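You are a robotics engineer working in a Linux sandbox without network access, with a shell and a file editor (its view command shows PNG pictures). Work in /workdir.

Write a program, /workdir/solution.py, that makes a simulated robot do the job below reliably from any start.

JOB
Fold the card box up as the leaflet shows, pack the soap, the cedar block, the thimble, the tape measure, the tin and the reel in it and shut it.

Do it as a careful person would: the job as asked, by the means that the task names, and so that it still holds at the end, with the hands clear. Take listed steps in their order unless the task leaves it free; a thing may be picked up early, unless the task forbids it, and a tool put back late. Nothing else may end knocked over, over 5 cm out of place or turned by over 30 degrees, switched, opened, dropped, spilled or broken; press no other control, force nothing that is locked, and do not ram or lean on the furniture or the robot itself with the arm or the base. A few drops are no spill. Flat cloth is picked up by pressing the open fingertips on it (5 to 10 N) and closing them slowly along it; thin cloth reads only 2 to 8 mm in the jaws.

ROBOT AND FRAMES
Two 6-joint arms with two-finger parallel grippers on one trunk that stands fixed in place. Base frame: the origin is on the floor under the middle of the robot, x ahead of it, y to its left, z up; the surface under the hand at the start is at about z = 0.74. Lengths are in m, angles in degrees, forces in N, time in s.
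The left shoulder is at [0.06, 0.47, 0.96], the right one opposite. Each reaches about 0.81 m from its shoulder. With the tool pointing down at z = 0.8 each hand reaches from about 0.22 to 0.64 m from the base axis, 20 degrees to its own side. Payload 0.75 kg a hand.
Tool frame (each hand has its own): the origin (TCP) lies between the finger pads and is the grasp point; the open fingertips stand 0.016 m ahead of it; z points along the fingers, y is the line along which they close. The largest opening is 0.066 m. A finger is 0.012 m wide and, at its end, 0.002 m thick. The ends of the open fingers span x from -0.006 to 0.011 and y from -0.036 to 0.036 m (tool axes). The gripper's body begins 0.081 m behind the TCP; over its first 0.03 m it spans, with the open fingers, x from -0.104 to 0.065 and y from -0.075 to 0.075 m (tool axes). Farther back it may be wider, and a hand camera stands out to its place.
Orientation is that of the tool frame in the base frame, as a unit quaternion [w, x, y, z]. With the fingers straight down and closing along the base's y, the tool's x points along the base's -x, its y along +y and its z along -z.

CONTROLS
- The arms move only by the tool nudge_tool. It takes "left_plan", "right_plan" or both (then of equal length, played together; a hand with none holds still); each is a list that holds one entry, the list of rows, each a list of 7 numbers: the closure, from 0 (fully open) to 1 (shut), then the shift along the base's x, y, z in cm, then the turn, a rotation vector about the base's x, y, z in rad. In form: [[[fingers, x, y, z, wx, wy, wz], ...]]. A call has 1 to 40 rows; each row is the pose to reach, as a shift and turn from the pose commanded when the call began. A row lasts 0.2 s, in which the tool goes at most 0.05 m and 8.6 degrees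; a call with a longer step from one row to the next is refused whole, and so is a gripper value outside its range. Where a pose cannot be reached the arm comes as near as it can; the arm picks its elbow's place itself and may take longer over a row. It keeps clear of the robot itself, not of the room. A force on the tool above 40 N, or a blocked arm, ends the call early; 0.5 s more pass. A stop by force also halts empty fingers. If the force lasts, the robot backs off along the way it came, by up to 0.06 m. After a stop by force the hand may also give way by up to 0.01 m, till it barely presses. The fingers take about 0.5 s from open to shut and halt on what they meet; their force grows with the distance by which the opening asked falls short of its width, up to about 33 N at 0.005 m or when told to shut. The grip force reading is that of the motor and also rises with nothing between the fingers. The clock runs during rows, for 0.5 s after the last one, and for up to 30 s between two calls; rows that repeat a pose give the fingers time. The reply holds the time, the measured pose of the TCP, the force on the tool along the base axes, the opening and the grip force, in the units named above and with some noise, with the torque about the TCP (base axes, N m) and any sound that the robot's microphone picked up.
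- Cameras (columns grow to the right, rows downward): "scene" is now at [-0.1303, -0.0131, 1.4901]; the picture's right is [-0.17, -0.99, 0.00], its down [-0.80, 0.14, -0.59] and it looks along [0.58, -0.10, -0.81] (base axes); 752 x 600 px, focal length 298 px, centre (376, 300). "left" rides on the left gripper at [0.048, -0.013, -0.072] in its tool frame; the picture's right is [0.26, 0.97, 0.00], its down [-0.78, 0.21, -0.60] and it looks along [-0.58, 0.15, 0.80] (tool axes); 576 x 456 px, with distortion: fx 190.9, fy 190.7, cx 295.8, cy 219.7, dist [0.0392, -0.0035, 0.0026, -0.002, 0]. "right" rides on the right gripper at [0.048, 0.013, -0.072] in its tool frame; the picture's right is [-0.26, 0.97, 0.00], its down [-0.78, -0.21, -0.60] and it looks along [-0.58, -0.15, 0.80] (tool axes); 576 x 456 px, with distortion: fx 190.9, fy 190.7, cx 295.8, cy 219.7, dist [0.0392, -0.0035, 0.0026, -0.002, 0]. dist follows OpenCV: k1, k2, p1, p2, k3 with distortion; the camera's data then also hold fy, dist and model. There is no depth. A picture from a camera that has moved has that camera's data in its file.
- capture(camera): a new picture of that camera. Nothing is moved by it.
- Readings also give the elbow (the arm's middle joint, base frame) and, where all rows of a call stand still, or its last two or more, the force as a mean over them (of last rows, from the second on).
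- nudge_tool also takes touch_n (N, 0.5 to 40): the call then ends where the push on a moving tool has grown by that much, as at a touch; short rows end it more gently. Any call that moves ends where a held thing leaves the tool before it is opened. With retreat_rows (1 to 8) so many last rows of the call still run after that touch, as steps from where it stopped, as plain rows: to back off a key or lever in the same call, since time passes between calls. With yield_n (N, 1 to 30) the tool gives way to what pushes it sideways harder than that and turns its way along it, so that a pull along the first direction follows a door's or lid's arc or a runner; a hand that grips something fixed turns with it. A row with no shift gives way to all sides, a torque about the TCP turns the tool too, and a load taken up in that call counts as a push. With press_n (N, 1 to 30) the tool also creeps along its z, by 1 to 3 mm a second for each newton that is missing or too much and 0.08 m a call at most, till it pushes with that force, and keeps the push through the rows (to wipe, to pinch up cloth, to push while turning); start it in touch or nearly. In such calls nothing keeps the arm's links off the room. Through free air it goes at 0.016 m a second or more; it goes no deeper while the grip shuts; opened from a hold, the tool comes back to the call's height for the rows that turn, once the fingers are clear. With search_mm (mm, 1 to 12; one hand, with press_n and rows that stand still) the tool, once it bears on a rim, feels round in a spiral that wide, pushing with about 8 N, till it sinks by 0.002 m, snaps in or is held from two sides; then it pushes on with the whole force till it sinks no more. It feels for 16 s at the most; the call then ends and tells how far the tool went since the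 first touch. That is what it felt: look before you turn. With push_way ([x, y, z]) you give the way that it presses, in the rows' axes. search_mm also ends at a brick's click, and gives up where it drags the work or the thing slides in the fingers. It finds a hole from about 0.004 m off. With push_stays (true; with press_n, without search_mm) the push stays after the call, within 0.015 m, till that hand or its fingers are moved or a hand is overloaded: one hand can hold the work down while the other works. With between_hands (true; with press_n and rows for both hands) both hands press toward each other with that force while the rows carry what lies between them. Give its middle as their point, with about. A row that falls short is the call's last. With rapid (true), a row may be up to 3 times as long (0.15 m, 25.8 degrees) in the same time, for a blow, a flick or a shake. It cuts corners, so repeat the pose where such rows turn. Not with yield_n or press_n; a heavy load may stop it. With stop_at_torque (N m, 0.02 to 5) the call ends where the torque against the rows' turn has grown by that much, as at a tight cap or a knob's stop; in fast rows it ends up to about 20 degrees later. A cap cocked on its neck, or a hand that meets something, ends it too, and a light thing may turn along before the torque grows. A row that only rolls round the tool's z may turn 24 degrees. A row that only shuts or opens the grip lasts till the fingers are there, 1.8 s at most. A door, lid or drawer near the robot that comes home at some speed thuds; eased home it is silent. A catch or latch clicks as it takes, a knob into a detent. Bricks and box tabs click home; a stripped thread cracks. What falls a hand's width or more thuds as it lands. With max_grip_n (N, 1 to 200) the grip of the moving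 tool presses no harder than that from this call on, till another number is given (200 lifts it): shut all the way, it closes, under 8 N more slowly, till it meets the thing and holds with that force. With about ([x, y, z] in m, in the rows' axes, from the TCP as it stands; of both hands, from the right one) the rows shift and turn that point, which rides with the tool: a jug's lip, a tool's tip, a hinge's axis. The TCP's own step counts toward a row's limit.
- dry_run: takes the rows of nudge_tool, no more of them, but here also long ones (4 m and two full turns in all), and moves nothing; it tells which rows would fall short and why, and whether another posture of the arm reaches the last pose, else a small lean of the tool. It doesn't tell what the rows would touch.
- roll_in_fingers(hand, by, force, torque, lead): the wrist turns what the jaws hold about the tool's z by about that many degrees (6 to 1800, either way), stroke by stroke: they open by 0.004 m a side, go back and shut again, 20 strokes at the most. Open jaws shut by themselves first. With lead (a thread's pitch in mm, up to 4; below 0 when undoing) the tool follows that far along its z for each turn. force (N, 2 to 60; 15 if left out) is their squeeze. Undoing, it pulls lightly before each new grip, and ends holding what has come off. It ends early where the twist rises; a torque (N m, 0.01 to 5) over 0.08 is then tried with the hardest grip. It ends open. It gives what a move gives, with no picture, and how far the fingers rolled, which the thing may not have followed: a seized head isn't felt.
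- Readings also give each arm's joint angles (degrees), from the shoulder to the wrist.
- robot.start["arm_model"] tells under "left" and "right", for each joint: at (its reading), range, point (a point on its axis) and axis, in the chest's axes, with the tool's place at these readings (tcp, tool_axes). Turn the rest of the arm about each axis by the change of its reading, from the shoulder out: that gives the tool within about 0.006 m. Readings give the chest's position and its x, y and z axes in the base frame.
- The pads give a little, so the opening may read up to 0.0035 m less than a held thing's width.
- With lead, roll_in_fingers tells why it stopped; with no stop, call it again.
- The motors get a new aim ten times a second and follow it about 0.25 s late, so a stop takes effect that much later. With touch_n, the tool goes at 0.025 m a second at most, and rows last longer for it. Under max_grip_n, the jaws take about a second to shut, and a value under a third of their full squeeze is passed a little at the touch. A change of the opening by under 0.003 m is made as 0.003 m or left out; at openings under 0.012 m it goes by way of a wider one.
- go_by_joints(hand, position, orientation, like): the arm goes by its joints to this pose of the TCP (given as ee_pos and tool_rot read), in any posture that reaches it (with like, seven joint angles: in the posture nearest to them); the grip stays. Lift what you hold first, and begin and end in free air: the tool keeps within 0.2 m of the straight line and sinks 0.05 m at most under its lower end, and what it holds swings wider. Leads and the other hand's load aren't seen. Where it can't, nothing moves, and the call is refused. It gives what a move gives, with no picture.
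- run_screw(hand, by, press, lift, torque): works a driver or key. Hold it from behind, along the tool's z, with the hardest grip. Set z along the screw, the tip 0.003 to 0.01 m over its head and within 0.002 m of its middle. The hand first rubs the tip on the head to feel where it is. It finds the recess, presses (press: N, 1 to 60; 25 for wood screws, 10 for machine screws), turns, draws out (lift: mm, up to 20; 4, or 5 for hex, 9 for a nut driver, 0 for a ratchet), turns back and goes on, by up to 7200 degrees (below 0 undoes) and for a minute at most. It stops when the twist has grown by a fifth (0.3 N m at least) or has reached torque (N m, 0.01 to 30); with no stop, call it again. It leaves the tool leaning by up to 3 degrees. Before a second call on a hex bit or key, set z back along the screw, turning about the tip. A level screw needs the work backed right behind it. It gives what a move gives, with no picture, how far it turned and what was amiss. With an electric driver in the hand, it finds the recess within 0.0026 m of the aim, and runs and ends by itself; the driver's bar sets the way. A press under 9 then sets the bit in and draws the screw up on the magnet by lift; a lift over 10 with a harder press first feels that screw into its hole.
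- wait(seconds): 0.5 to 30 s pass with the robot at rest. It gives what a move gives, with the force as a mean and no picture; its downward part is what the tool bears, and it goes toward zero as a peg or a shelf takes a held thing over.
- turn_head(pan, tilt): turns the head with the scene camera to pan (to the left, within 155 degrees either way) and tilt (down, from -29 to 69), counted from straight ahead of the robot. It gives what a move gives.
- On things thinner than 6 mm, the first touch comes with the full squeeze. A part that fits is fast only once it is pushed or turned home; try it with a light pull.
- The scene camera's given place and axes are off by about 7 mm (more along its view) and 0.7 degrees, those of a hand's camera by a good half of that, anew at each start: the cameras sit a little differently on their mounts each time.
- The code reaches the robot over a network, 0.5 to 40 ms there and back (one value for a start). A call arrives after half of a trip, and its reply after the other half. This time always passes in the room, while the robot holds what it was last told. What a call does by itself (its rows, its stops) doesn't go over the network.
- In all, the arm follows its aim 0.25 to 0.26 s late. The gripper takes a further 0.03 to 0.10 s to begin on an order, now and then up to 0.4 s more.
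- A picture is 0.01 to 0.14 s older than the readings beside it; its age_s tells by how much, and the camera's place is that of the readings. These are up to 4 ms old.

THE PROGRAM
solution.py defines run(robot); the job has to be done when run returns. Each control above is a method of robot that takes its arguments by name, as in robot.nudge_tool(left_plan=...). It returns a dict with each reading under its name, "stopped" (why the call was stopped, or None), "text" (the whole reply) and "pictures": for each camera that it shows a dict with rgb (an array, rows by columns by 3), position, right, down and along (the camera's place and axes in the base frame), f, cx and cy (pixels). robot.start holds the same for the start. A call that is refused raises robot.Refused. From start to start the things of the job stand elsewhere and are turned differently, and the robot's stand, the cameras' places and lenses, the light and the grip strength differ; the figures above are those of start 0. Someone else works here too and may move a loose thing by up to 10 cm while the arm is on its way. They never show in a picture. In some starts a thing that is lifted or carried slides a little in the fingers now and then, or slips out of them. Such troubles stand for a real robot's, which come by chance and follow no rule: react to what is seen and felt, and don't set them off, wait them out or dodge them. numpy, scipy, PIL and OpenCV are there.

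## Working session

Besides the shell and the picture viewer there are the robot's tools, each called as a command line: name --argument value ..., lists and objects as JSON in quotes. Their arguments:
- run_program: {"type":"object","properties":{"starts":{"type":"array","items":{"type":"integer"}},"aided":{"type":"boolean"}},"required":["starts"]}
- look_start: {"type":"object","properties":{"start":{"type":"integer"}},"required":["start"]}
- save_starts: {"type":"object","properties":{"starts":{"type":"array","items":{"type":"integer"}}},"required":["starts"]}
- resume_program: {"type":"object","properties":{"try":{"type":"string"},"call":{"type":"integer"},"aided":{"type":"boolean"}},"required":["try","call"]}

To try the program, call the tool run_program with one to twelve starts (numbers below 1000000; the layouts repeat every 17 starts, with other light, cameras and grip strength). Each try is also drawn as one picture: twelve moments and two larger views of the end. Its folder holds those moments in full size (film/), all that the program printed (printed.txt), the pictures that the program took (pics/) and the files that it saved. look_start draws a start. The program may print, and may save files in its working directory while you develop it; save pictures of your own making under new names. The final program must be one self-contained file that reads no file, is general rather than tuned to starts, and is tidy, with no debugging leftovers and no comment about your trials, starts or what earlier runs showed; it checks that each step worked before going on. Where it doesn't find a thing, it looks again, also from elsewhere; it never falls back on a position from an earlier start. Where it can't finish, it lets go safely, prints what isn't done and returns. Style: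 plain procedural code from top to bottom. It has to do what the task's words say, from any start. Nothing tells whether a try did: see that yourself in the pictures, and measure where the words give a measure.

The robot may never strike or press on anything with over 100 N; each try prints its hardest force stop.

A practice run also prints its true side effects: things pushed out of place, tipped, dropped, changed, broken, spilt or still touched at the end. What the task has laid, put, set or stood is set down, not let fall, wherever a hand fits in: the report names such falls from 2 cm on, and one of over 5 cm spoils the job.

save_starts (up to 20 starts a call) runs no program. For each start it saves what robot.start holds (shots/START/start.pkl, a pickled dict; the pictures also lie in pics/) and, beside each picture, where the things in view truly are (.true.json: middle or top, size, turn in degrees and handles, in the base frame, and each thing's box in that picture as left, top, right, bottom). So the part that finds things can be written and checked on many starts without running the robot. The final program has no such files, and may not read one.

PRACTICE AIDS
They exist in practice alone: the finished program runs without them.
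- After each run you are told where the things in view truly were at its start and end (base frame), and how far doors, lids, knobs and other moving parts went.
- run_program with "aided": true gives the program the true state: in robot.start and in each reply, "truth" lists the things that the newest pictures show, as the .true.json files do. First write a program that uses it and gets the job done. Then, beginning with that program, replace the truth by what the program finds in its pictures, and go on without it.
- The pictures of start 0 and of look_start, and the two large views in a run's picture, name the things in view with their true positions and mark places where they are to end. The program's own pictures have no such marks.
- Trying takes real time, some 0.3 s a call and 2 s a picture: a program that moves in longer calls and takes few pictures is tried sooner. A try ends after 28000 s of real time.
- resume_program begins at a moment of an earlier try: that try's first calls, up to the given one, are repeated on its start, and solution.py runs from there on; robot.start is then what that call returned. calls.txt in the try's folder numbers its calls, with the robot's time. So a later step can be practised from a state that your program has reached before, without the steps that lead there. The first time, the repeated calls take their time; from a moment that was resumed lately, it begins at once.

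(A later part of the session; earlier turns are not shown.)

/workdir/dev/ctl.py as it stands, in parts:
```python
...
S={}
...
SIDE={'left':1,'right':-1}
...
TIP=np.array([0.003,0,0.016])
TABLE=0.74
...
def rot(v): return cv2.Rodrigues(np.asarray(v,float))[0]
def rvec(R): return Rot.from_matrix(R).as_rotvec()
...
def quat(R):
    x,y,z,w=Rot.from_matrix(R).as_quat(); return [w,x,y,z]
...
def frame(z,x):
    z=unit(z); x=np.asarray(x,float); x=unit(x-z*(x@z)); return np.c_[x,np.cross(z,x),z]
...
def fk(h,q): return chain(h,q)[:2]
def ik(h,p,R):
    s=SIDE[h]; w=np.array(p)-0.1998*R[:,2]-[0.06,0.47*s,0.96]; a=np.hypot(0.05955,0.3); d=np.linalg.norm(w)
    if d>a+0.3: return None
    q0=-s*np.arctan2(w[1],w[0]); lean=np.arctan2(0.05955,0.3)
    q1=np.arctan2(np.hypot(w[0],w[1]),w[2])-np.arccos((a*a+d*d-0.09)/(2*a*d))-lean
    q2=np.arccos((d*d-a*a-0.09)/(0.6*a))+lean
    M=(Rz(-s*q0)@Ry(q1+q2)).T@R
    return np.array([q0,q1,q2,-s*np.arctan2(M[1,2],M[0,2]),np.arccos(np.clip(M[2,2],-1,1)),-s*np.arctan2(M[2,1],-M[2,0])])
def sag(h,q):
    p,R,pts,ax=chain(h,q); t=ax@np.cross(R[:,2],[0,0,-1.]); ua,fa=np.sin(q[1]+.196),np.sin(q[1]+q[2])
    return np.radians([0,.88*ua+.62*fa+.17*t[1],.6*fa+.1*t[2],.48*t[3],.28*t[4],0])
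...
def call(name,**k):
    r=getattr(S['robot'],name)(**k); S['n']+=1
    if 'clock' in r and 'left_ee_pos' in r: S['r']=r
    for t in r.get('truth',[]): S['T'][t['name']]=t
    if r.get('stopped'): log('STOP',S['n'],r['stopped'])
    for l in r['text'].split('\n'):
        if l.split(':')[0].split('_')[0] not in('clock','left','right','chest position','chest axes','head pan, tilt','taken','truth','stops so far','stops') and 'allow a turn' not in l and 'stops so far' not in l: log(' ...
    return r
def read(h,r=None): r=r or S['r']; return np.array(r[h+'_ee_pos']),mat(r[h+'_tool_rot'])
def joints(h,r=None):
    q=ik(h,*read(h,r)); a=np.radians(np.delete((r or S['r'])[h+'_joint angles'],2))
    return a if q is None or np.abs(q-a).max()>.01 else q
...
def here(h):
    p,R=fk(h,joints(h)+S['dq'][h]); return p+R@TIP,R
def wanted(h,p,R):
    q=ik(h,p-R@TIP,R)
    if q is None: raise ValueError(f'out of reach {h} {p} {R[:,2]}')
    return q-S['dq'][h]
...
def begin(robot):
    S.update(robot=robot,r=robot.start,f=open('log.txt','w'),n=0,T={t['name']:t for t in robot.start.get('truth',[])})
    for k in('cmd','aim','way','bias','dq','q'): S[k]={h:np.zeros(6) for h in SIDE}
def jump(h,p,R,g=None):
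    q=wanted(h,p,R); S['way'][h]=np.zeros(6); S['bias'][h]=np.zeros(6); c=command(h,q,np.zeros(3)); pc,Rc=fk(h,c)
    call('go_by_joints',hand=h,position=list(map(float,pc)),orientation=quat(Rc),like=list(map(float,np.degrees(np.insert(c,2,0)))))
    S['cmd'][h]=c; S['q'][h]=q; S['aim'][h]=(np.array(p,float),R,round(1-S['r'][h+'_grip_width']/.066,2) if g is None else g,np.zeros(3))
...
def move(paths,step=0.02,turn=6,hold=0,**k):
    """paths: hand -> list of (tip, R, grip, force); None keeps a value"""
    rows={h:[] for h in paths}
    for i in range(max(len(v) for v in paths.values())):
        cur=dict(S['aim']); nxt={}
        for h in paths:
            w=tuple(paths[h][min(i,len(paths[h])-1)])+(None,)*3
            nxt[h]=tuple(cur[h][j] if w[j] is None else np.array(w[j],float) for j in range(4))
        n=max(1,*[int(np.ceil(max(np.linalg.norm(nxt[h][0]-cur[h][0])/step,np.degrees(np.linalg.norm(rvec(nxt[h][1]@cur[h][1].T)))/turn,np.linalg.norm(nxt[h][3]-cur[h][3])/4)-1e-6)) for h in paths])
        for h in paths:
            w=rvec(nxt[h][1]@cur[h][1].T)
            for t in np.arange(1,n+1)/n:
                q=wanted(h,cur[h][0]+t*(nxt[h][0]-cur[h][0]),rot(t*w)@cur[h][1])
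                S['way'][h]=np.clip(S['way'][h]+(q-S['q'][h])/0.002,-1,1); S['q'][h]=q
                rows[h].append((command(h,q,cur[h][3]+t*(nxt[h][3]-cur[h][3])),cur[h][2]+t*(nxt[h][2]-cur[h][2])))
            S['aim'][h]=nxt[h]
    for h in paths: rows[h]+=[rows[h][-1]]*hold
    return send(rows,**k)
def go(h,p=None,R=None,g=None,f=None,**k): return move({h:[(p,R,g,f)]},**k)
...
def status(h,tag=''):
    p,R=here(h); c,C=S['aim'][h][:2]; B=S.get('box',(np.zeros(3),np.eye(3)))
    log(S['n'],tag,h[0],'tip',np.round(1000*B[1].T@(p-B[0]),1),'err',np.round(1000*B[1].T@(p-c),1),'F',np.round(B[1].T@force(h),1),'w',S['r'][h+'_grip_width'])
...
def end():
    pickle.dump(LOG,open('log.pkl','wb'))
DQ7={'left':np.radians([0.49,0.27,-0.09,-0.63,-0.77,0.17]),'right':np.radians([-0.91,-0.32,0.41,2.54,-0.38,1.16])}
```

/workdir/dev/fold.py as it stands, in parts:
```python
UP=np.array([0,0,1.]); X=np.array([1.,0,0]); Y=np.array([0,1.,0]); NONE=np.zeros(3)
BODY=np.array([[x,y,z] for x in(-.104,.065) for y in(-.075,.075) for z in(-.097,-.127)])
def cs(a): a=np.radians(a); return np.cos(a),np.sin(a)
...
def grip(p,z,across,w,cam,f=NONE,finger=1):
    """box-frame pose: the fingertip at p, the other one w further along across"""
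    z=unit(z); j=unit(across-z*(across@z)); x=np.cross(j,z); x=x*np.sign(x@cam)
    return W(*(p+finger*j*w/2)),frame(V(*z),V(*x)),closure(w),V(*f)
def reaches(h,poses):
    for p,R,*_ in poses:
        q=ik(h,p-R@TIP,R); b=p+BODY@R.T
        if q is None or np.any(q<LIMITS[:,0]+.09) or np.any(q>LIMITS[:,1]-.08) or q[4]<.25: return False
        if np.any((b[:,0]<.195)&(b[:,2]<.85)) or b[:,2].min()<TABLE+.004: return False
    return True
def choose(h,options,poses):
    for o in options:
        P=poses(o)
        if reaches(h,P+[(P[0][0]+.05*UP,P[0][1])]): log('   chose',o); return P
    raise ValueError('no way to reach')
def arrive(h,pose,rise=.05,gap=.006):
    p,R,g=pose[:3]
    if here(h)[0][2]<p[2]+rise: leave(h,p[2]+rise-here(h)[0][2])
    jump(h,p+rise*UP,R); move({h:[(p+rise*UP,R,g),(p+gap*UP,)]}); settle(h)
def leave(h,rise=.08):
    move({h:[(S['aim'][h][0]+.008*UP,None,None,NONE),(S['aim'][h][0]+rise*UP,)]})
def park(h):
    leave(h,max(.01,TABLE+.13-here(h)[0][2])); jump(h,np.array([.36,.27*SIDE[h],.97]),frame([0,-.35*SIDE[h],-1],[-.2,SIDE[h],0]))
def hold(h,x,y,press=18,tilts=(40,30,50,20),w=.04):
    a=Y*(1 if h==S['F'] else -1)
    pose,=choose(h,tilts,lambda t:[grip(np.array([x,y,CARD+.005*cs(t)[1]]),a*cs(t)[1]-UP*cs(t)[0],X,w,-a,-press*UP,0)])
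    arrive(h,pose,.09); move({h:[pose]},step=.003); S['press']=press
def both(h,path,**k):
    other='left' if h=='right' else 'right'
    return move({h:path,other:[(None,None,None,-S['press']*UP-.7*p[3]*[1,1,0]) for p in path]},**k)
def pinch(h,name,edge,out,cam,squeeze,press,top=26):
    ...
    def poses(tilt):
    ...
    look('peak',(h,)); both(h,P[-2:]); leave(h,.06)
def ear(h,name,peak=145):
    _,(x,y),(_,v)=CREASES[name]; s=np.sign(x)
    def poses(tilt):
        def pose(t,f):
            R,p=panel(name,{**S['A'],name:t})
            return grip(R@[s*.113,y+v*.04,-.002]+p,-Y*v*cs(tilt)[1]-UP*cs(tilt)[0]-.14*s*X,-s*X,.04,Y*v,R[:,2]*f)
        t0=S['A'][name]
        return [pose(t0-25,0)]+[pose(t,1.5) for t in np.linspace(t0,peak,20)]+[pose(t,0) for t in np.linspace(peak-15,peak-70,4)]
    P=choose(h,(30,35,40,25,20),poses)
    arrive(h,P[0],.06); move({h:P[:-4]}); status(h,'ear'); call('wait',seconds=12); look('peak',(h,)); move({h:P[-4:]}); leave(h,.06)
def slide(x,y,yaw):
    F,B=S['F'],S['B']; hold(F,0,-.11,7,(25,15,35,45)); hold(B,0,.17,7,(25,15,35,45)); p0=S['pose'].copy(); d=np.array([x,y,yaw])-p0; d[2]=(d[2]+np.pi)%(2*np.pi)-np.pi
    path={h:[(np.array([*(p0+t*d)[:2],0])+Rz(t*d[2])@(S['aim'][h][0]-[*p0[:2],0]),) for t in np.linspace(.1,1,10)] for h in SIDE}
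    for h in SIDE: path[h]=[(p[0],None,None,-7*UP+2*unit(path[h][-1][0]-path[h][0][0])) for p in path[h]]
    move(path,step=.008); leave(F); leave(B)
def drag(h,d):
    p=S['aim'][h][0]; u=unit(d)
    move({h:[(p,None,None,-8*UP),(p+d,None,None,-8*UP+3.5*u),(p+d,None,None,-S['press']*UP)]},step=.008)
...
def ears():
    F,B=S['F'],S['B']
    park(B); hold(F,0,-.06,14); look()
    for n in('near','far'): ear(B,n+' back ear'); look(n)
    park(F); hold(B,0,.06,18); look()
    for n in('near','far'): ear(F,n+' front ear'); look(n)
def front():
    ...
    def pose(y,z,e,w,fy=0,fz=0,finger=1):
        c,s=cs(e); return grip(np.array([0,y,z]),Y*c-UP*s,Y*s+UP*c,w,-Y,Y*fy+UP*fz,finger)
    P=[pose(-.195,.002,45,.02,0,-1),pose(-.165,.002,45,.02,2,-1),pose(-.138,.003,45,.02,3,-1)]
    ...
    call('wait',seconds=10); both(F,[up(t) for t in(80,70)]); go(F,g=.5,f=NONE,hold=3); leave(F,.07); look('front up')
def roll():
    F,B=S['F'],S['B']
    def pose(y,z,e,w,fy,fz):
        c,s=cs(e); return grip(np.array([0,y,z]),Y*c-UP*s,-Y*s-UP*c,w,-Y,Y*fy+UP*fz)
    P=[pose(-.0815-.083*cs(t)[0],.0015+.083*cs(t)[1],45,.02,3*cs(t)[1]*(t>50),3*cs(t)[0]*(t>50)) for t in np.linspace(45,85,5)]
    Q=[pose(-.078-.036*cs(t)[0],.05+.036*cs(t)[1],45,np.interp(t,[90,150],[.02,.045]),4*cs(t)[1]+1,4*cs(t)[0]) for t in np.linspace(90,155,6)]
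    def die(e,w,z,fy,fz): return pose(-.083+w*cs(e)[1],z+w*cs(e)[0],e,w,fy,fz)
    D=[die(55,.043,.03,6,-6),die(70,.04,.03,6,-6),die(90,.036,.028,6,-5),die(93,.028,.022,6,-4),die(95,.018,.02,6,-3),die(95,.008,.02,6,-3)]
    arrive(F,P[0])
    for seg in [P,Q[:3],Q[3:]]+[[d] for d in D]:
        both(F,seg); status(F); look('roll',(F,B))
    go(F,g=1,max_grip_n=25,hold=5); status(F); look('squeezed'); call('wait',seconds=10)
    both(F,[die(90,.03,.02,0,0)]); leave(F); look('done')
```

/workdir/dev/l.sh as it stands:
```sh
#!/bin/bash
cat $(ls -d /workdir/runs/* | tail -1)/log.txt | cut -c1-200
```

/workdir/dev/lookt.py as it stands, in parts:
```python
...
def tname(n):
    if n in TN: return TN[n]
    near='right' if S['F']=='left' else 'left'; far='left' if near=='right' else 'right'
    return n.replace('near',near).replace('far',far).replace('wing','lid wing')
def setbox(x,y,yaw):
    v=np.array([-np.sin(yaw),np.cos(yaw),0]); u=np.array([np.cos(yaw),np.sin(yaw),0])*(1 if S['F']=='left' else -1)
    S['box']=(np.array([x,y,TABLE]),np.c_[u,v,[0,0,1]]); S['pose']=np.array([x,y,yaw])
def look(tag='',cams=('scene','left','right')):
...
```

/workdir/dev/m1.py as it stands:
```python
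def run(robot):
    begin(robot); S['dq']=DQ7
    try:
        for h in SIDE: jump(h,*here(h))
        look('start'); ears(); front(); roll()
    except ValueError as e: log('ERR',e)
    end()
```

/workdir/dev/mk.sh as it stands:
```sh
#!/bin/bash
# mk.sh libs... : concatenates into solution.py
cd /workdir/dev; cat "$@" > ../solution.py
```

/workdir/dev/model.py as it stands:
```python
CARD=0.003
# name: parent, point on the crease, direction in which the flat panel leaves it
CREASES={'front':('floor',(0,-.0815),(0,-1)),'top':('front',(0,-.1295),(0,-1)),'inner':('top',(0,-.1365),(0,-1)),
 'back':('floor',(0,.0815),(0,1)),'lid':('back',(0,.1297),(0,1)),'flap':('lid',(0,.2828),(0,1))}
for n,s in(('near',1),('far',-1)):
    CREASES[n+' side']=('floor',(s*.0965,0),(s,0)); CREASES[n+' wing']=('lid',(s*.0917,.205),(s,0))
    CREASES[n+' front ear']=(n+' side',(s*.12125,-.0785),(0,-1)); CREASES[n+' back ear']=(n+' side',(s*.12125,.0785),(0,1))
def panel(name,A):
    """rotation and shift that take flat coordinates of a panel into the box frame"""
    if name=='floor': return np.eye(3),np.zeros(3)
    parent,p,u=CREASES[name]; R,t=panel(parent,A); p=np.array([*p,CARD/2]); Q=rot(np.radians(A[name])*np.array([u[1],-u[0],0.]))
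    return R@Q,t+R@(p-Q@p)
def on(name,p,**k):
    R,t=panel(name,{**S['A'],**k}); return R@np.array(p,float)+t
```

```bash
/workdir/dev/l.sh | grep -v chose
```

```text
5 start | nS 80; fS 79 | 0.3830 0.0548 -176.5 0.742 0
13  | nS 80; fS 79 | 0.3830 0.0543 -176.7 0.741 0
18 ear r tip [56.6 49.5 25.8] err [2.5 0.1 1.4] F [0.5 2.4 1.3] w 0.04
20 peak | nS 70; nBE 150; fS 79? | 0.3832 0.0541 -176.8 0.741 0
25 near | nS 70?; nBE 89; fS 79 | 0.3832 0.0541 -176.7 0.741 0
29 ear r tip [-58.2  51.3  26.1] err [-3.6  2.2  1. ] F [3.5 3.5 1.2] w 0.04
31 peak | nS 70?; nBE 89?; fS 71; fBE 147 | 0.3838 0.0538 -176.7 0.741 0
36 far | nS 70?; nBE 89?; fS 70; fBE 88 | 0.3837 0.0538 -176.7 0.741 0
49  | nS 70; nBE 89; fS 70; fBE 88 | 0.3834 0.0542 -176.7 0.741 0
ERR no way to reach
```

```bash
cd /workdir; python3 - <<'E'
s=open('dev/ctl.py').read()
s=s.replace("def ik(h,p,R):","def wrap(a): return (a+np.pi)%(2*np.pi)-np.pi\ndef ik(h,p,R,near=np.zeros(6)):")
s=s.replace("""    return np.array([q0,q1,q2,-s*np.arctan2(M[1,2],M[0,2]),np.arccos(np.clip(M[2,2],-1,1)),-s*np.arctan2(M[2,1],-M[2,0])])
""","""    q=np.array([q0,q1,q2,-s*np.arctan2(M[1,2],M[0,2]),np.arccos(np.clip(M[2,2],-1,1)),-s*np.arctan2(M[2,1],-M[2,0])])
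    if abs(wrap(q[3]-near[3]))>np.pi/2: q[3:]=wrap(q[3]+np.pi),-q[4],wrap(q[5]+np.pi)
    return q
""")
s=s.replace("q=ik(h,*read(h,r)); a=np.radians(np.delete((r or S['r'])[h+'_joint angles'],2))","a=np.radians(np.delete((r or S['r'])[h+'_joint angles'],2)); q=ik(h,*read(h,r),a)")
s=s.replace("def wanted(h,p,R):\n    q=ik(h,p-R@TIP,R)","def wanted(h,p,R,near):\n    q=ik(h,p-R@TIP,R,near)")
s=s.replace("q=wanted(h,p,R); S['way']","q=wanted(h,p,R,np.zeros(6)); S['way']").replace("rot(t*w)@cur[h][1])\n","rot(t*w)@cur[h][1],S['q'][h])\n")
open('dev/ctl.py','w').write(s)
s=open('dev/fold.py').read()
s=s.replace("""    for p,R,*_ in poses:
        q=ik(h,p-R@TIP,R); b""","""    q=np.zeros(6)
    for p,R,*_ in poses:
        q=ik(h,p-R@TIP,R,q); b""").replace("or q[4]<.25","or abs(q[4])<.25").replace("reaches(h,P+[(P[0][0]+.05*UP,P[0][1])])","reaches(h,[(P[0][0]+.05*UP,P[0][1])]+P)")
s=s.replace("(30,35,40,25,20),poses","(30,35,40,25,45,50,55,20,15),poses")
s=s.replace("    park(B); hold(F,0,-.06,14); look()\n    for n in('near','far'): ear(B,n+' back ear'); look(n)\n","    if S['A']['near back ear']<50:\n        park(B); hold(F,0,-.06,14); look()\n        for n in('near','far'): ear(B,n+' back ear'); look(n)\n")
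open('dev/fold.py','w').write(s)
E
dev/mk.sh ctl.py model.py lookt.py fold.py m1.py; grep -n go_by runs/033*/calls.txt | tail -5
```

```text
127:127 194.4 s go_by_joints
133:133 199.4 s go_by_joints
145:145 223.8 s go_by_joints
157:157 249.6 s go_by_joints
159:159 251.6 s go_by_joints
```

resume_program --try "033_start7" --call 157 --aided true

```text
start 7: the program ran to its end; ended at 258 s after 14 calls; force stops 0; side effects: care box is still touched; picture: runs/034_start7/film.png
truly, at the start (base frame, m): card box middle [0.451, 0.01, 0.741], turned -174.0 degrees; soap middle [0.57, 0.316, 0.75], turned -145.0 degrees; card box inside top [0.451, 0.009, 0.743], turned -174.0 degrees; cedar block middle [0.404, -0.362, 0.749], turned -159.0 degrees; thimble middle [0.612, -0.432, 0.751], turned -69.0 degrees; tape measure middle [0.283, -0.286, 0.748], turned -47.0 degrees; tin middle [0.456, 0.268, 0.749], turned 136.0 degrees; reel middle [0.378, 0.354, 0.752], turned -112.0 degrees; card box inner wall middle [0.434, 0.17, 0.741], turned to 0.0 degrees (shut 90.0, open 0.0); card box wall top middle [0.437, 0.143, 0.741], turned to -0.0 degrees (shut 90.0, open 0.0); card box front wall middle [0.44, 0.116, 0.741], turned to -0.0 degrees (shut 90.0, open 0.0); card box right front ear middle [0.32, 0.104, 0.741], turned to -0.0 degrees (shut 90.0, open 0.0); card box right side middle [0.331, -0.003, 0.741], turned to 0.0 degrees (shut 90.0, open 0.0); card box left front ear middle [0.559, 0.13, 0.741], turned to -0.0 degrees (shut 90.0, open 0.0); card box right back ear middle [0.343, -0.107, 0.741], turned to 0.0 degrees (shut 90.0, open 0.0); card box left side middle [0.571, 0.024, 0.741], turned to 0.0 degrees (shut 90.0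, open 0.0)
truly, at the end (base frame, m): card box middle [0.384, 0.055, 0.741], turned -177.0 degrees; soap middle [0.57, 0.316, 0.75], turned -145.0 degrees; card box inside top [0.384, 0.053, 0.743], turned -177.0 degrees; cedar block middle [0.404, -0.362, 0.749], turned -159.0 degrees; thimble middle [0.612, -0.432, 0.751], turned -69.0 degrees; tape measure middle [0.283, -0.286, 0.748], turned -47.0 degrees; tin middle [0.456, 0.268, 0.749], turned 136.0 degrees; reel middle [0.378, 0.354, 0.752], turned -112.0 degrees; card box back wall middle [0.39, -0.051, 0.742], turned to 0.0 degrees (shut 90.0, open 0.0); card box right back ear middle [0.309, -0.028, 0.773], turned to 89.1 degrees (shut 90.0, open 0.0); card box left back ear middle [0.467, -0.02, 0.773], turned to 87.9 degrees (shut 90.0, open 0.0); card box right side middle [0.279, 0.049, 0.764], turned to 69.9 degrees (shut 90.0, open 0.0); card box left side middle [0.488, 0.061, 0.764], turned to 70.3 degrees (shut 90.0, open 0.0); card box lid middle [0.396, -0.151, 0.742], turned to -0.0 degrees (shut 90.0, open 0.0); card box front wall middle [0.377, 0.16, 0.742], turned to 0.0 degrees (shut 90.0, open 0.0); card box right lid wing middle [0.286, -0.161, 0.742], turned to 0.0 degrees (shut 90.0, open 0.0)
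truly, parts that move: card box inner wall turns from 90 (shut) to 0 (open) degrees: 0 at the start, 0 to 0 on the way, -0 at the end; card box wall top turns from 90 (shut) to 0 (open) degrees: -0 at the start, -0 to 0.1 on the way, 0.1 at the end; card box front wall turns from 90 (shut) to 0 (open) degrees: -0 at the start, -0 to 0.1 on the way, 0 at the end; card box right front ear turns from 90 (shut) to 0 (open) degrees: -0 at the start, -1.2 to -0 on the way, -1.2 at the end; card box right side turns from 90 (shut) to 0 (open) degrees: 0 at the start, 0 to 80.1 on the way, 69.9 at the end; card box left front ear turns from 90 (shut) to 0 (open) degrees: -0 at the start, -0 to -0 on the way, 0 at the end; card box right back ear turns from 90 (shut) to 0 (open) degrees: 0 at the start, -1.2 to 149.5 on the way, 89.1 at the end; card box left side turns from 90 (shut) to 0 (open) degrees: 0 at the start, 0 to 78.8 on the way, 70.3 at the end
```

```bash
/workdir/dev/l.sh | sed 's/nBE [0-9?]*; //;s/fBE [0-9?]* //'
```

```text
5 start | nS 70; fS 70; | 0.3833 0.0541 -176.6 0.742 0
   chose 40
14  | nS 70; fS 70; | 0.3839 0.0546 -176.6 0.741 0
ERR no way to reach
```

```bash
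cd /workdir; cat > dev/mock.py <<'E'
# offline reach check: exec after the libs
class Mock:
    def __init__(s):
        s.q={h:np.radians([45,8,85,0,88,45])*[SIDE[h]*SIDE[h],1,1,1,1,1] for h in SIDE}; s.g={h:0. for h in SIDE}; s.start=s.reply()
    def reply(s):
        r=dict(clock=0,text='',stopped=None)
        for h in SIDE:
            q=s.q[h]+sag(h,s.q[h]); p,R=fk(h,q); r.update({h+'_ee_pos':p,h+'_tool_rot':quat(R),h+'_joint angles':np.degrees(np.insert(q,2,0)),h+'_force':[0,0,0],h+'_grip_width':.066*(1-s.g[h])})
        return r
    def go_by_joints(s,hand,position,orientation,like): s.q[hand]=np.radians(np.delete(like,2)); return s.reply()
    def nudge_tool(s,**k):
        for h in SIDE:
            if h+'_plan' in k:
                p,R=fk(h,s.q[h]); last=np.zeros(7)
                for w in np.array(k[h+'_plan'][0]):
                    if np.linalg.norm(w[1:4]-last[1:4])>5 or np.linalg.norm(rvec(rot(w[4:])@rot(last[4:]).T))>.15: print('ROW TOO LONG',h,w-last)
                    last=w; s.q[h]=ik(h,p+w[1:4]/100,rot(w[4:])@R,s.q[h]); s.g[h]=w[0]
        return s.reply()
    def wait(s,seconds): return s.reply()
    def capture(s,camera): return dict(text='',pictures={camera:None})
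def why(h,poses):
    q=np.zeros(6); out=[]
    for p,R,*_ in poses:
        q=ik(h,p-R@TIP,R,q); b=p+BODY@R.T
        if q is None: return 'far'
        out.append([*np.degrees(q),1000*(b[:,2].min()-TABLE),1000*np.where(b[:,2]<.85,b[:,0]-.195,.999).min()])
    return np.round(np.min(out,0)),np.round(np.max(out,0))
def choose(h,options,poses):
    for o in options:
        P=poses(o)
        if reaches(h,[(P[0][0]+.05*UP,P[0][1])]+P): print('   chose',o); return P
    for o in options: print(o,why(h,poses(o)))
    raise ValueError('no way to reach')
def look(*a,**k): pass
def log(*a): pass
def settle(*a,**k): pass
def setup(x,y,yaw=180,**A):
    begin(Mock()); S['dq']=DQ7; S['F'],S['B']='left','right'; S['A']={n:0. for n in CREASES}; S['A'].update({k.replace('_',' '):v for k,v in A.items()}); setbox(x,y,np.radians(yaw))
    S['T']={'card box '+tname(n):{'now':0} for n in CREASES}; S['press']=15
    for h in SIDE: jump(h,np.array([.36,.27*SIDE[h],.97]),frame([0,-.35*SIDE[h],-1],[-.2,SIDE[h],0]))
E
cat > /tmp/t.py <<'E'
for f in('ctl','model','lookt','fold','mock'): exec(open(f'/workdir/dev/{f}.py').read())
setup(.384,.055,-176.6,near_side=70,far_side=70)
for n in('near','far'):
    try: ear('left',n+' front ear')
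    except ValueError as e: print(e)
S['A']['top']=10; hold('right',0,.06); front(); roll()
E
cd /tmp; python3 /tmp/t.py 2>&1 | tail -25
```

```text
40 (array([ 38.,  23., 126., -67., -29.,   5.,  36., -18.]), array([ 46.,  27., 142., -42., -20.,  31.,  57.,  41.]))
25 (array([  45.,   20.,  117., -147.,  -15.,   54.,   63.,  -17.]), array([ 51.,  26., 135., -87.,  -8., 116.,  83.,  47.]))
45 (array([ 36.,  25., 128., -59., -38.,   1.,  27., -18.]), array([ 45.,  28., 144., -40., -27.,  21.,  47.,  40.]))
50 (array([ 34.,  28., 130., -55., -46.,  -2.,  17., -18.]), array([ 43.,  30., 145., -40., -35.,  14.,  38.,  40.]))
55 (array([ 32.,  31., 131., -52., -55.,  -5.,   8., -18.]), array([ 42.,  34., 145., -40., -43.,  10.,  28.,  40.]))
20 (array([ 47.,  20., 114.,  13.,   8., -66.,  71., -16.]), array([ 53.,  27., 132.,  33.,  19., -44.,  92.,  47.]))
15 (array([ 49.,  20., 110.,   3.,  14., -44.,  79., -16.]), array([ 54.,  28., 129.,   8.,  25., -34.,  99.,  47.]))
no way to reach
   chose 30
   chose 40
Traceback (most recent call last):
  File "/tmp/t.py", line 6, in <module>
    S['A']['top']=10; hold('right',0,.06); front(); roll()
                                           ~~~~~^^
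  File "<string>", line 111, in front
  File "<string>", line 24, in arrive
  File "<string>", line 73, in jump
  File "<string>", line 19, in quat
  File "scipy/spatial/transform/_rotation.pyx", line 1159, in scipy.spatial.transform._rotation.Rotation.from_matrix
numpy.linalg.LinAlgError: SVD did not converge
```

```bash
cd /workdir; python3 - <<'E'
s=open('dev/fold.py').read()
s=s.replace("park(F); hold(B,0,.06,18); look()","park(F); hold(B,0,.06,18); drag(B,np.array([.425-S['pose'][0],-.02,0])); look()")
s=s.replace("Y*s+UP*c,w,-Y,","Y*s+UP*c,w,X,").replace("-Y*s-UP*c,w,-Y,","-Y*s-UP*c,w,X,")
open('dev/fold.py','w').write(s)
s=open('dev/mock.py').read()
s=s.replace("s.g[h]=w[0]\n","s.g[h]=w[0]; s.worst(h)\n").replace("    def wait(","""    def worst(s,h):
        q=s.q[h]; p,R=fk(h,q); b=p+R@TIP+BODY@R.T
        m=[n for n,c in(('sing',abs(q[4])<.2),('table',b[:,2].min()<TABLE+.003),('plat',np.any((b[:,0]<.19)&(b[:,2]<.845)))) if c]
        if m and m!=S.get('m'): print('WARN',S['n'],h,m,np.round(np.degrees(q)))
        S['m']=m
    def wait(""")
open('dev/mock.py','w').write(s)
E
sed -i 's/setup(.384,.055/setup(.42,.035/' /tmp/t.py; cd /tmp; python3 /tmp/t.py 2>&1 | tail -25
```

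```text
   chose 35
   chose 30
   chose 40
```

```bash
cd /workdir; dev/mk.sh ctl.py model.py lookt.py fold.py m1.py
```

```text
(no output)
```

resume_program --try "033_start7" --call 157 --aided true

```text
start 7: the program ran to its end; ended at 402 s after 116 calls; force stops 0; side effects: care box is still touched; picture: runs/035_start7/film.png
truly, at the start (base frame, m): card box middle [0.451, 0.01, 0.741], turned -174.0 degrees; soap middle [0.57, 0.316, 0.75], turned -145.0 degrees; card box inside top [0.451, 0.009, 0.743], turned -174.0 degrees; cedar block middle [0.404, -0.362, 0.749], turned -159.0 degrees; thimble middle [0.612, -0.432, 0.751], turned -69.0 degrees; tape measure middle [0.283, -0.286, 0.748], turned -47.0 degrees; tin middle [0.456, 0.268, 0.749], turned 136.0 degrees; reel middle [0.378, 0.354, 0.752], turned -112.0 degrees; card box inner wall middle [0.434, 0.17, 0.741], turned to 0.0 degrees (shut 90.0, open 0.0); card box wall top middle [0.437, 0.143, 0.741], turned to -0.0 degrees (shut 90.0, open 0.0); card box front wall middle [0.44, 0.116, 0.741], turned to -0.0 degrees (shut 90.0, open 0.0); card box right front ear middle [0.32, 0.104, 0.741], turned to -0.0 degrees (shut 90.0, open 0.0); card box right side middle [0.331, -0.003, 0.741], turned to 0.0 degrees (shut 90.0, open 0.0); card box left front ear middle [0.559, 0.13, 0.741], turned to -0.0 degrees (shut 90.0, open 0.0); card box right back ear middle [0.343, -0.107, 0.741], turned to 0.0 degrees (shut 90.0, open 0.0); card box left side middle [0.571, 0.024, 0.741], turned to 0.0 degrees (shut 90.0, open 0.0)
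truly, at the end (base frame, m): card box middle [0.416, 0.042, 0.741], turned -176.0 degrees; soap middle [0.57, 0.316, 0.75], turned -145.0 degrees; card box inside top [0.416, 0.04, 0.743], turned -176.0 degrees; cedar block middle [0.404, -0.362, 0.749], turned -159.0 degrees; tape measure middle [0.283, -0.286, 0.748], turned -47.0 degrees; tin middle [0.456, 0.268, 0.749], turned 136.0 degrees; reel middle [0.384, 0.362, 0.752], turned -132.0 degrees; card box back wall middle [0.424, -0.064, 0.741], turned to 0.0 degrees (shut 90.0, open 0.0); card box inner wall middle [0.41, 0.13, 0.816], turned to 1.5 degrees (shut 90.0, open 0.0); card box wall top middle [0.41, 0.137, 0.79], turned to 33.6 degrees (shut 90.0, open 0.0); card box left back ear middle [0.505, -0.031, 0.775], turned to 87.6 degrees (shut 90.0, open 0.0); card box right back ear middle [0.34, -0.042, 0.775], turned to 88.9 degrees (shut 90.0, open 0.0); card box front wall middle [0.41, 0.131, 0.764], turned to 71.6 degrees (shut 90.0, open 0.0); card box left front ear middle [0.492, 0.123, 0.776], turned to 95.0 degrees (shut 90.0, open 0.0); card box right front ear middle [0.331, 0.112, 0.776], turned to 95.4 degrees (shut 90.0, open 0.0); card box left side middle [0.523, 0.049, 0.763], turned to 63.4 degrees (shut 90.0, open 0.0)
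truly, parts that move: card box inner wall turns from 90 (shut) to 0 (open) degrees: 0 at the start, -5.1 to 14.5 on the way, 1.5 at the end; card box wall top turns from 90 (shut) to 0 (open) degrees: -0 at the start, -0 to 68.5 on the way, 33.6 at the end; card box front wall turns from 90 (shut) to 0 (open) degrees: -0 at the start, -0 to 124.1 on the way, 71.6 at the end; card box right front ear turns from 90 (shut) to 0 (open) degrees: -0 at the start, -1.2 to 161.5 on the way, 95.4 at the end; card box right side turns from 90 (shut) to 0 (open) degrees: 0 at the start, 0 to 72.4 on the way, 47.6 at the end; card box left front ear turns from 90 (shut) to 0 (open) degrees: -0 at the start, -0 to 161.5 on the way, 95 at the end; card box right back ear turns from 90 (shut) to 0 (open) degrees: 0 at the start, 0 to 89.1 on the way, 88.9 at the end; card box left side turns from 90 (shut) to 0 (open) degrees: 0 at the start, 0 to 73.6 on the way, 63.4 at the end
```

```bash
/workdir/dev/l.sh | sed 's/nBE [0-9?]*; //;s/fBE [0-9?]* //'
```

```text
5 start | nS 70; fS 70; | 0.3833 0.0541 -176.6 0.742 0
   chose 40
15  | nS 70; fS 70; | 0.4128 0.0426 -176.0 0.741 0
   chose 35
18 ear l tip [ 61.7 -46.8  27.4] err [ 3.6  2.6 -0.7] F [ 1.  -2.1  2. ] w 0.04
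20 peak | nS 72; nFE 155; fS 70; | 0.4131 0.0422 -175.9 0.741 0
25 near | nS 70; nFE 93; fS 70; | 0.4132 0.0421 -176.0 0.741 0
   chose 30
32 ear l tip [-62.1 -49.3  31.2] err [-4.2 -0.1  3.1] F [ 2.  -4.   1.5] w 0.04
34 peak | nS 70; nFE 93?; fS 73; fFE 152; | 0.4140 0.0417 -176.0 0.741 0
39 far | nS 70; nFE 93?; fS 73; fFE 91; | 0.4141 0.0417 -176.0 0.741 0
pinch 0 8 14.4 0.0645 [0.0607, 0.0592, 7.3, 0.0585, 12.7, 0.0573, 20.5, 0.054, 28.9]
53  l tip [   0.5 -145.6   18.5] err [ 0.5 -2.1 -2.3] F [ 0.9 -6.6 12.1] w 0.054
57 pinched | top 10; nS 70?; nFE 93; fS 73; fFE 91; | 0.4149 0.0412 -176.0 0.741 0
60  l tip [   0.9 -129.2    9.9] err [ 0.9  1.7 -0.2] F [ 1.6 -3.7  1.2] w 0.0207
61 under | front 8; top 18; inner 4; nS 70?; nFE 93; fS 73; fFE 91; | 0.4149 0.0411 -176.0 0.741 0
62  l tip [   2.8 -132.7    9. ] err [2.8 7.3 2. ] F [-1.7  5.   0.7] w 0.0022
63 gripped | front 8; top 25; inner 10; nS 70?; nFE 93; fS 73; fFE 91; | 0.4149 0.0417 -175.8 0.741 0
64  l tip [   1.7 -126.7   36.2] err [1.7 1.5 1.3] F [ 2.4 -4.7 -2. ] w 0.0022
65 up | front 21; top 22; inner 5; back 4; nS 70?; nFE 93; fS 73; fFE 91; | 0.4150 0.0402 -175.9 0.747 4
66  l tip [   1.2 -103.3   55.9] err [1.2 4.  2.6] F [ 2.7 -6.7 -0.5] w 0.0022
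67 up | front 62; top 8; inner -2; back 3; nS 70?; nFE 93; fS 73; fFE 91; | 0.4154 0.0407 -176.1 0.745 3
68  l tip [  1.9 -76.9  60.3] err [1.9 2.5 0.9] F [ 1.7 -7.1 -0.2] w 0.0022
69 up | front 91; top 3; inner -5; back 2; nS 70?; nFE 93; fS 73; fFE 93; | 0.4157 0.0406 -176.1 0.745 2
76 front up | front 52; top 12; nS 70; nFE 93?; fS 73; fFE 91; | 0.4160 0.0414 -175.9 0.741 0
80  l tip [  1.6 -91.4  80.4] err [1.6 4.4 3.2] F [ 2.2 -2.   1.1] w 0.0204
82 roll | front 83; top 14; inner 2; nS 70?; nFE 93; fS 73; fFE 91; | 0.4160 0.0416 -175.9 0.741 0
83  l tip [  4.3 -63.6  75.4] err [4.3 9.4 3.9] F [ 1.5 -2.8  3.1] w 0.0314
85 roll | front 95; top 22; inner 7; nS 70?; nFE 104; fS 73; fFE 106; | 0.4160 0.0417 -176.0 0.741 0
86  l tip [  4.  -51.   64.5] err [ 3.9  9.9 15.2] F [ 8.3 -8.8 19. ] w 0.0433
88 roll | front 107; top 22; inner 6; nS 70?; nFE 154; fS 68; fFE 154; | 0.4160 0.0416 -176.1 0.741 0
89  l tip [  2.6 -48.9  59.8] err [ 2.5 16.3 17.5] F [ 1.6 -1.3 10.1] w 0.0437
91 roll | front 107; top 28; inner 10; nS 70?; nFE 150; fS 64; fFE 150; | 0.4163 0.0417 -176.1 0.741 0
92  l tip [  2.  -46.3  54. ] err [ 1.5 17.6 17.1] F [ 1.1 -1.9 13.9] w 0.04
94 roll | front 109; top 39; inner 12; nS 70?; nFE 152; fS 62; fFE 152; | 0.4163 0.0416 -176.0 0.741 0
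95  l tip [  1.8 -43.   46.1] err [ 1.3 21.8 18.1] F [ 0.6 -0.8 15.8] w 0.0374
97 roll | front 113; top 55; inner 12; nS 70?; nFE 154; fS 57; fFE 154; | 0.4162 0.0416 -176.1 0.741 0
98  l tip [  2.  -43.6  43.5] err [ 1.6 25.2 22.2] F [ 0.4  0.5 17.5] w 0.0292
100 roll | front 117; top 56; inner 10; nS 52; nFE 157; fS 57?; fFE 156; | 0.4163 0.0417 -176.1 0.741 0
101  l tip [  2.3 -45.5  41.8] err [ 1.8 28.2 22.5] F [-0.9  2.2 15.9] w 0.02
103 roll | front 120; top 57; inner 8; nS 47; nFE 158; fS 57?; fFE 158; | 0.4164 0.0419 -175.9 0.741 0
104  l tip [  2.9 -49.7  42.6] err [ 2.5 28.8 22.9] F [-4.6  8.7 10.7] w 0.0107
106 roll | front 120; top 60; inner 5; nS 45; nFE 152; fS 57?; fFE 152; | 0.4162 0.0419 -176.0 0.741 0
107  l tip [  2.9 -49.3  44.9] err [ 2.6 29.2 25.2] F [-2.9  7.  12.4] w 0.0
110 squeezed | front 119; top 54; inner 2; nS 47; nFE 150; fS 57?; fFE 150; | 0.4164 0.0419 -175.9 0.741 0
116 done | front 72; top 34; nS 47?; nFE 95; fS 63; fFE 95; | 0.4164 0.0419 -176.1 0.741 0
```

```bash
cd /workdir
python3 - <<'E'
s=open('dev/fold.py').read()
s=s.replace("R,p=panel(name,{**S['A'],name:t})\n            return grip(R@[s*.113","R,p=panel(name,{**S['A'],name:t,side:np.interp(t,[70,peak],[S['A'][side],92])})\n            return grip(R@[s*.113")
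s=s.replace("_,(x,y),(_,v)=CREASES[name]; s=np.sign(x)\n    def poses(tilt):\n        def pose(t,f):","side,(x,y),(_,v)=CREASES[name]; s=np.sign(x)\n    def poses(tilt):\n        def pose(t,f):")
s=s.replace("def ear(h,name,peak=145)","def ear(h,name,peak=140)")
s=s.replace("park(B); hold(F,0,-.06,14); look()","park(B); hold(F,0,-.06,14); drag(F,np.array([.428-S['pose'][0],-.02,0])); look()").replace("hold(B,0,.06,18); drag(B,np.array([.425-S['pose'][0],-.02,0])); look()","hold(B,0,.06,18); look()")
s=s.replace("def both(","""def clamp(h,name,y,angle=92,press=10,tilts=(35,30,40,25,45,20)):
    s=np.sign(CREASES[name][1][0]); a=Y*(1 if h==S['F'] else -1)
    def poses(tilt):
        def pose(t,w,f):
            R,p=panel(name,{**S['A'],name:t}); return grip(R@[s*.118,y,CARD/2]+p,a*cs(tilt)[1]-R@X*s*cs(tilt)[0],R[:,2],w,-a,f,0)
        return [pose(S['A'][name],.03,NONE),pose(S['A'][name],0,NONE),pose(angle,0,-press*UP)]
    P=choose(h,tilts,poses); arrive(h,P[0],.07,0); move({h:P[1:2]},hold=4,max_grip_n=25); move({h:P[2:]},step=.004,turn=3); S['press']=press; status(h,'clamp')
def unclamp(h):
    go(h,f=NONE); go(h,g=.55,hold=2); leave(h,.07)
def both(""")
s=s.replace("""    F,B=S['F'],S['B']
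    for squeeze in(8,6,10):""","""    F,B=S['F'],S['B']; leave(B,.1); look(); clamp(B,'near side',.015); look('clamped')
    for squeeze in(8,6,10):""")
open('dev/fold.py','w').write(s)
E
cat > /tmp/t.py <<'E'
for f in('ctl','model','lookt','fold','mock'): exec(open(f'/workdir/dev/{f}.py').read())
setup(.42,.035,-176.6,near_side=79,far_side=79,top=10)
ears(); front(); roll()
E
dev/mk.sh ctl.py model.py lookt.py fold.py m1.py; cd /tmp; python3 /tmp/t.py 2>&1 | tail -25
```

```text
   chose 40
   chose 30
   chose 30
   chose 40
   chose 35
   chose 30
   chose 30
```

resume_program --try "032_start7" --call 119 --aided true

```text
start 7: the program ran to its end; ended at 443 s after 190 calls; force stops 0; side effects: care box right side is still touched; picture: runs/036_start7/film.png
truly, at the start (base frame, m): card box middle [0.451, 0.01, 0.741], turned -174.0 degrees; soap middle [0.57, 0.316, 0.75], turned -145.0 degrees; card box inside top [0.451, 0.009, 0.743], turned -174.0 degrees; cedar block middle [0.404, -0.362, 0.749], turned -159.0 degrees; thimble middle [0.612, -0.432, 0.751], turned -69.0 degrees; tape measure middle [0.283, -0.286, 0.748], turned -47.0 degrees; tin middle [0.456, 0.268, 0.749], turned 136.0 degrees; reel middle [0.378, 0.354, 0.752], turned -112.0 degrees; card box inner wall middle [0.434, 0.17, 0.741], turned to 0.0 degrees (shut 90.0, open 0.0); card box wall top middle [0.437, 0.143, 0.741], turned to -0.0 degrees (shut 90.0, open 0.0); card box front wall middle [0.44, 0.116, 0.741], turned to -0.0 degrees (shut 90.0, open 0.0); card box right front ear middle [0.32, 0.104, 0.741], turned to -0.0 degrees (shut 90.0, open 0.0); card box right side middle [0.331, -0.003, 0.741], turned to 0.0 degrees (shut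 90.0, open 0.0); card box left front ear middle [0.559, 0.13, 0.741], turned to -0.0 degrees (shut 90.0, open 0.0); card box right back ear middle [0.343, -0.107, 0.741], turned to 0.0 degrees (shut 90.0, open 0.0); card box left side middle [0.571, 0.024, 0.741], turned to 0.0 degrees (shut 90.0, open 0.0)
truly, at the end (base frame, m): card box middle [0.422, 0.028, 0.741], turned 178.0 degrees; soap middle [0.57, 0.316, 0.75], turned -145.0 degrees; card box inside top [0.422, 0.027, 0.743], turned 178.0 degrees; cedar block middle [0.404, -0.362, 0.749], turned -159.0 degrees; thimble middle [0.612, -0.432, 0.751], turned -69.0 degrees; tape measure middle [0.283, -0.286, 0.748], turned -47.0 degrees; tin middle [0.456, 0.268, 0.749], turned 136.0 degrees; reel middle [0.378, 0.354, 0.752], turned -112.0 degrees; card box right side middle [0.326, 0.032, 0.766], turned to 91.7 degrees (shut 90.0, open 0.0); card box inner wall middle [0.426, 0.129, 0.808], turned to 1.3 degrees (shut 90.0, open 0.0); card box right back ear middle [0.35, -0.048, 0.765], turned to 86.6 degrees (shut 90.0, open 0.0); card box wall top middle [0.427, 0.138, 0.783], turned to 55.7 degrees (shut 90.0, open 0.0); card box front wall middle [0.426, 0.125, 0.761], turned to 52.5 degrees (shut 90.0, open 0.0); card box right front ear middle [0.359, 0.11, 0.765], turned to 89.4 degrees (shut 90.0, open 0.0); card box left front ear middle [0.498, 0.106, 0.771], turned to 85.5 degrees (shut 90.0, open 0.0); card box back wall middle [0.418, -0.077, 0.741], turned to 0.0 degrees (shut 90.0, open 0.0)
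truly, parts that move: card box inner wall turns from 90 (shut) to 0 (open) degrees: 0 at the start, -2.2 to 14.2 on the way, 1.3 at the end; card box wall top turns from 90 (shut) to 0 (open) degrees: -0 at the start, -0 to 97.7 on the way, 55.7 at the end; card box front wall turns from 90 (shut) to 0 (open) degrees: -0 at the start, -0 to 91.7 on the way, 52.5 at the end; card box right front ear turns from 90 (shut) to 0 (open) degrees: -0 at the start, -1.2 to 149.8 on the way, 89.4 at the end; card box right side turns from 90 (shut) to 0 (open) degrees: 0 at the start, 0 to 92 on the way, 91.7 at the end; card box left front ear turns from 90 (shut) to 0 (open) degrees: -0 at the start, -0 to 143.6 on the way, 85.5 at the end; card box right back ear turns from 90 (shut) to 0 (open) degrees: 0 at the start, -1.2 to 145.6 on the way, 86.6 at the end; card box left side turns from 90 (shut) to 0 (open) degrees: 0 at the start, 0 to 91.6 on the way, 90.6 at the end
```

```bash
/workdir/dev/l.sh | grep -v chose | sed 's/nBE [0-9?]*; //;s/fBE [0-9?]* //'
```

```text
5 start | nS 80; fS 79 | 0.3830 0.0548 -176.5 0.742 0
15  | nS 80; fS 78 | 0.4178 0.0343 -179.7 0.741 0
19 ear r tip [50.  50.6 19.4] err [ 2.3 -1.1  0.2] F [0.8 3.5 2.2] w 0.04
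21 peak | nS 73; fS 78 | 0.4179 0.0342 -180.0 0.741 0
26 near | nS 71; fS 78 | 0.4179 0.0342 -179.9 0.741 0
33 ear r tip [-52.8  53.3  24. ] err [-5.1  1.8  4.6] F [3.9 3.8 1.6] w 0.04
35 peak | nS 71?; fS 73; | 0.4181 0.0342 -179.9 0.741 0
40 far | nS 71?; fS 73; | 0.4181 0.0341 -179.9 0.741 0
51  | nS 71; fS 73; | 0.4181 0.0347 -179.8 0.741 0
57 ear l tip [ 51.  -48.4  18.9] err [ 3.3  3.1 -0.5] F [ 1.  -2.   2.2] w 0.04
59 peak | nS 73; nFE 150; fS 73; | 0.4186 0.0352 -179.7 0.741 0
64 near | nS 72; nFE 89; fS 73; | 0.4187 0.0352 -179.7 0.741 0
69 ear l tip [-50.6 -51.2  22.2] err [-2.9  0.3  2.8] F [ 3.5 -3.2  1.3] w 0.04
71 peak | nS 72?; nFE 89?; fS 74; fFE 144; | 0.4188 0.0354 -179.7 0.741 0
76 far | nS 72; nFE 89?; fS 73; fFE 86; | 0.4188 0.0354 -179.7 0.741 0
80  | nS 72?; nFE 89?; fS 73; fFE 85; | 0.4173 0.0343 -179.6 0.742 0
87 clamp r tip [95.8 14.1 24. ] err [ 0.  -0.9  1. ] F [ 1.9  4.  10.9] w 0.0019
90 clamped | nS 92; nFE 89; fS 73?; fFE 85; | 0.4161 0.0350 -179.1 0.741 0
pinch 0 8 14.4 0.0644 [0.0618, 0.0614, 7.3, 0.0603, 12.7, 0.0451, 2.6, 0.0107, 2.6]
108  l tip [   7.6 -138.3    7.1] err [  7.6   5.7 -14.1] F [ 0.5 -0.8  1.5] w 0.0107
112 pinched | top 3; nS 92; nFE 89; fS 73?; fFE 85; | 0.4163 0.0357 -179.0 0.741 0
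pinch 0 6 11.8 0.0648 [0.0614, 0.0607, 9.9, 0.0599, 15.7, 0.0585, 21.9, 0.0566, 31.5]
127  l tip [   1.3 -144.1   19. ] err [ 1.3 -0.6 -2.1] F [ 4.  -5.2 12.4] w 0.0566
131 pinched | top 13; nS 92; nFE 89; fS 73?; fFE 85; | 0.4168 0.0353 -179.2 0.741 0
134  l tip [   2.4 -127.3    8.6] err [ 2.4  3.6 -1.5] F [ 0.5 -1.3  0.6] w 0.0207
135 under | front 8; top 21; inner 4; nS 92; nFE 89; fS 73?; fFE 85; | 0.4171 0.0353 -179.2 0.741 0
136  l tip [   4.6 -131.4    8.1] err [4.6 8.6 1.1] F [-0.5  3.1  0.8] w 0.0026
137 gripped | front 8; top 30; inner 5; nS 92; nFE 89; fS 73?; fFE 85; | 0.4169 0.0372 -178.7 0.741 0
138  l tip [   4.7 -121.3   33.6] err [ 4.7  6.9 -1.3] F [-0.1  1.3 -8.1] w 0.0022
139 up | front 36; top 16; nS 92; nFE 89; fS 73?; fFE 85; | 0.4168 0.0382 -178.4 0.745 2
140  l tip [   3.2 -101.6   53.5] err [3.2 5.8 0.2] F [ 1.7 -4.  -2.9] w 0.0022
141 up | front 63; top 8; back 2; nS 92; nFE 89; fS 73?; fFE 85; | 0.4174 0.0380 -178.9 0.748 3
142  l tip [  2.3 -78.7  57.9] err [ 2.3  0.8 -1.6] F [ 1.1 -7.3 -3.7] w 0.0022
143 up | front 89; top 4; inner -2; back 2; nS 92; nFE 90; fS 73?; fFE 89; | 0.4185 0.0367 -179.7 0.747 3
150 front up | front 51; top 13; nS 91; nFE 89; fS 73?; fFE 85; | 0.4182 0.0367 -179.5 0.741 0
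154  l tip [  2.  -89.5  79.2] err [2.  6.3 2.1] F [ 1.8 -2.5  0.6] w 0.0192
156 roll | front 83; top 16; inner 2; nS 91; nFE 89; fS 73?; fFE 87; | 0.4183 0.0369 -179.6 0.741 0
157  l tip [  3.8 -65.2  76.3] err [3.6 7.8 4.9] F [ 2.5 -2.9  3. ] w 0.0311
159 roll | front 91; top 27; inner 9; nS 91; nFE 90; fS 73?; fFE 97; | 0.4183 0.0369 -179.6 0.741 0
160  l tip [ -3.1 -55.4  68.7] err [-3.3  5.7 19.4] F [  9.3 -13.1  23.4] w 0.0433
162 roll | front 92; top 34; inner 8; nS 91; nFE 120; fS 73?; fFE 101; | 0.4217 0.0298 178.1 0.741 0
163  l tip [  2.4 -59.4  65.7] err [-3.9 12.7 23.4] F [ 5.  -6.8 18.4] w 0.0433
165 roll | front 92; top 42; inner 9; nS 91; nFE 119; fS 73?; fFE 104; | 0.4217 0.0298 178.1 0.741 0
166  l tip [  1.8 -57.6  59.3] err [-4.5 13.4 22.5] F [ 5.5 -8.4 23.4] w 0.04
168 roll | front 92; top 58; inner 8; nS 91; nFE 118; fS 78; fFE 110; | 0.4216 0.0298 178.1 0.741 0
169  l tip [  1.6 -56.6  51.6] err [-4.8 15.2 23.6] F [ 4.  -8.6 22.6] w 0.0374
171 roll | front 92; top 76; inner 9; nS 91; nFE 115; fS 86; fFE 114; | 0.4216 0.0297 178.0 0.741 0
172  l tip [  1.8 -58.4  50.1] err [-4.8 17.4 28.9] F [ 5.9 -9.3 27. ] w 0.0311
174 roll | front 92; top 83; inner 6; nS 91; nFE 114; fS 88; fFE 115; | 0.4218 0.0297 177.9 0.741 0
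175  l tip [  2.2 -61.3  49.6] err [-5.  19.5 30.4] F [ 6.6 -9.  26.4] w 0.0215
177 roll | front 92; top 88; inner 2; nS 91; nFE 114; fS 90; fFE 116; | 0.4218 0.0292 177.8 0.741 0
178  l tip [  2.5 -66.3  49.2] err [-5.1 20.1 29.5] F [ 0.9 -2.4 21.3] w 0.0092
180 roll | front 91; top 91; nS 91; nFE 112; fS 91; fFE 116; | 0.4218 0.0292 177.8 0.741 0
181  l tip [  2.  -69.4  49.5] err [-5.7 16.8 29.8] F [ 0.6 -3.7 20.4] w 0.0
184 squeezed | front 91; top 92; nS 91; nFE 112; fS 91; fFE 116; | 0.4218 0.0289 177.6 0.741 0
190 done | front 52; top 56; nS 92; nFE 89; fS 91?; fFE 86; | 0.4222 0.0283 177.4 0.741 0
```

```bash
cd /workdir; python3 - <<'E'
s=open('dev/fold.py').read()
a=s.index('def roll(')
s=s[:a]+'''def roll():
    F,B=S['F'],S['B']
    def pose(front,top,inner,e,w,push,back=0):
        R,p=panel('inner',{'front':front,'top':top,'inner':inner}); p=R@[0,-.1365-.033,-back]+p; c,s=cs(e)
        if w is None: w=max(.004,(p[1]+.083)/s)
        return grip(p,Y*c-UP*s,-Y*s-UP*c,w,X,R[:,2]*push if w>.055 else 4*Y+UP*R[2,2]*push)
    f0,t0=S['A']['front'],S['A']['top']+S['A']['inner']
    P=[pose(f0,t0,0,40,.06,0,.014)]+[pose(f,t0,0,40,.06,2) for f in np.linspace(f0,90,5)]
    Q=[pose(90,t,5,np.interp(t,[20,85],[42,60]),.06,6) for t in np.linspace(t0,85,10)]
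    D=[pose(90,90,i,np.interp(i,[0,80],[60,90]),None,7) for i in np.linspace(5,90,18)]
    arrive(F,P[0],.04)
    for seg in [P,Q[:5],Q[5:]]+[D[i:i+3] for i in range(0,18,3)]:
        both(F,seg,step=.006,max_grip_n=25); status(F); look('roll',(F,B))
    go(F,g=1,hold=5); status(F); look('squeezed'); call('wait',seconds=5)
    p,R=S['aim'][F][:2]; go(F,g=.6,f=NONE,hold=2); leave(F); look('done'); unclamp(B); look()
'''
open('dev/fold.py','w').write(s)
open('dev/m1.py','w').write('''def run(robot):
    begin(robot); S['dq']=DQ7
    try:
        for h in SIDE: jump(h,*here(h))
        look('start'); front(); roll()
    except ValueError as e: log('ERR',e)
    end()
''')
E
sed -i 's/for squeeze in(8,6,10)/for squeeze in(6,7,5)/' dev/fold.py
dev/mk.sh ctl.py model.py lookt.py fold.py m1.py; sed -i 's/^ears(); front(); roll()/front(); S["A"].update(front=52,top=13); roll()/' /tmp/t.py; cd /tmp; python3 /tmp/t.py 2>&1 | tail -25; sed -n 195,201p /workdir/runs/036*/calls.txt
```

```text
   chose 30
195 309.9 s capture
196 312.4 s nudge_tool
197 312.4 s capture
198 312.4 s capture
199 312.4 s capture
200 314.3 s go_by_joints
201 316.0 s nudge_tool
```

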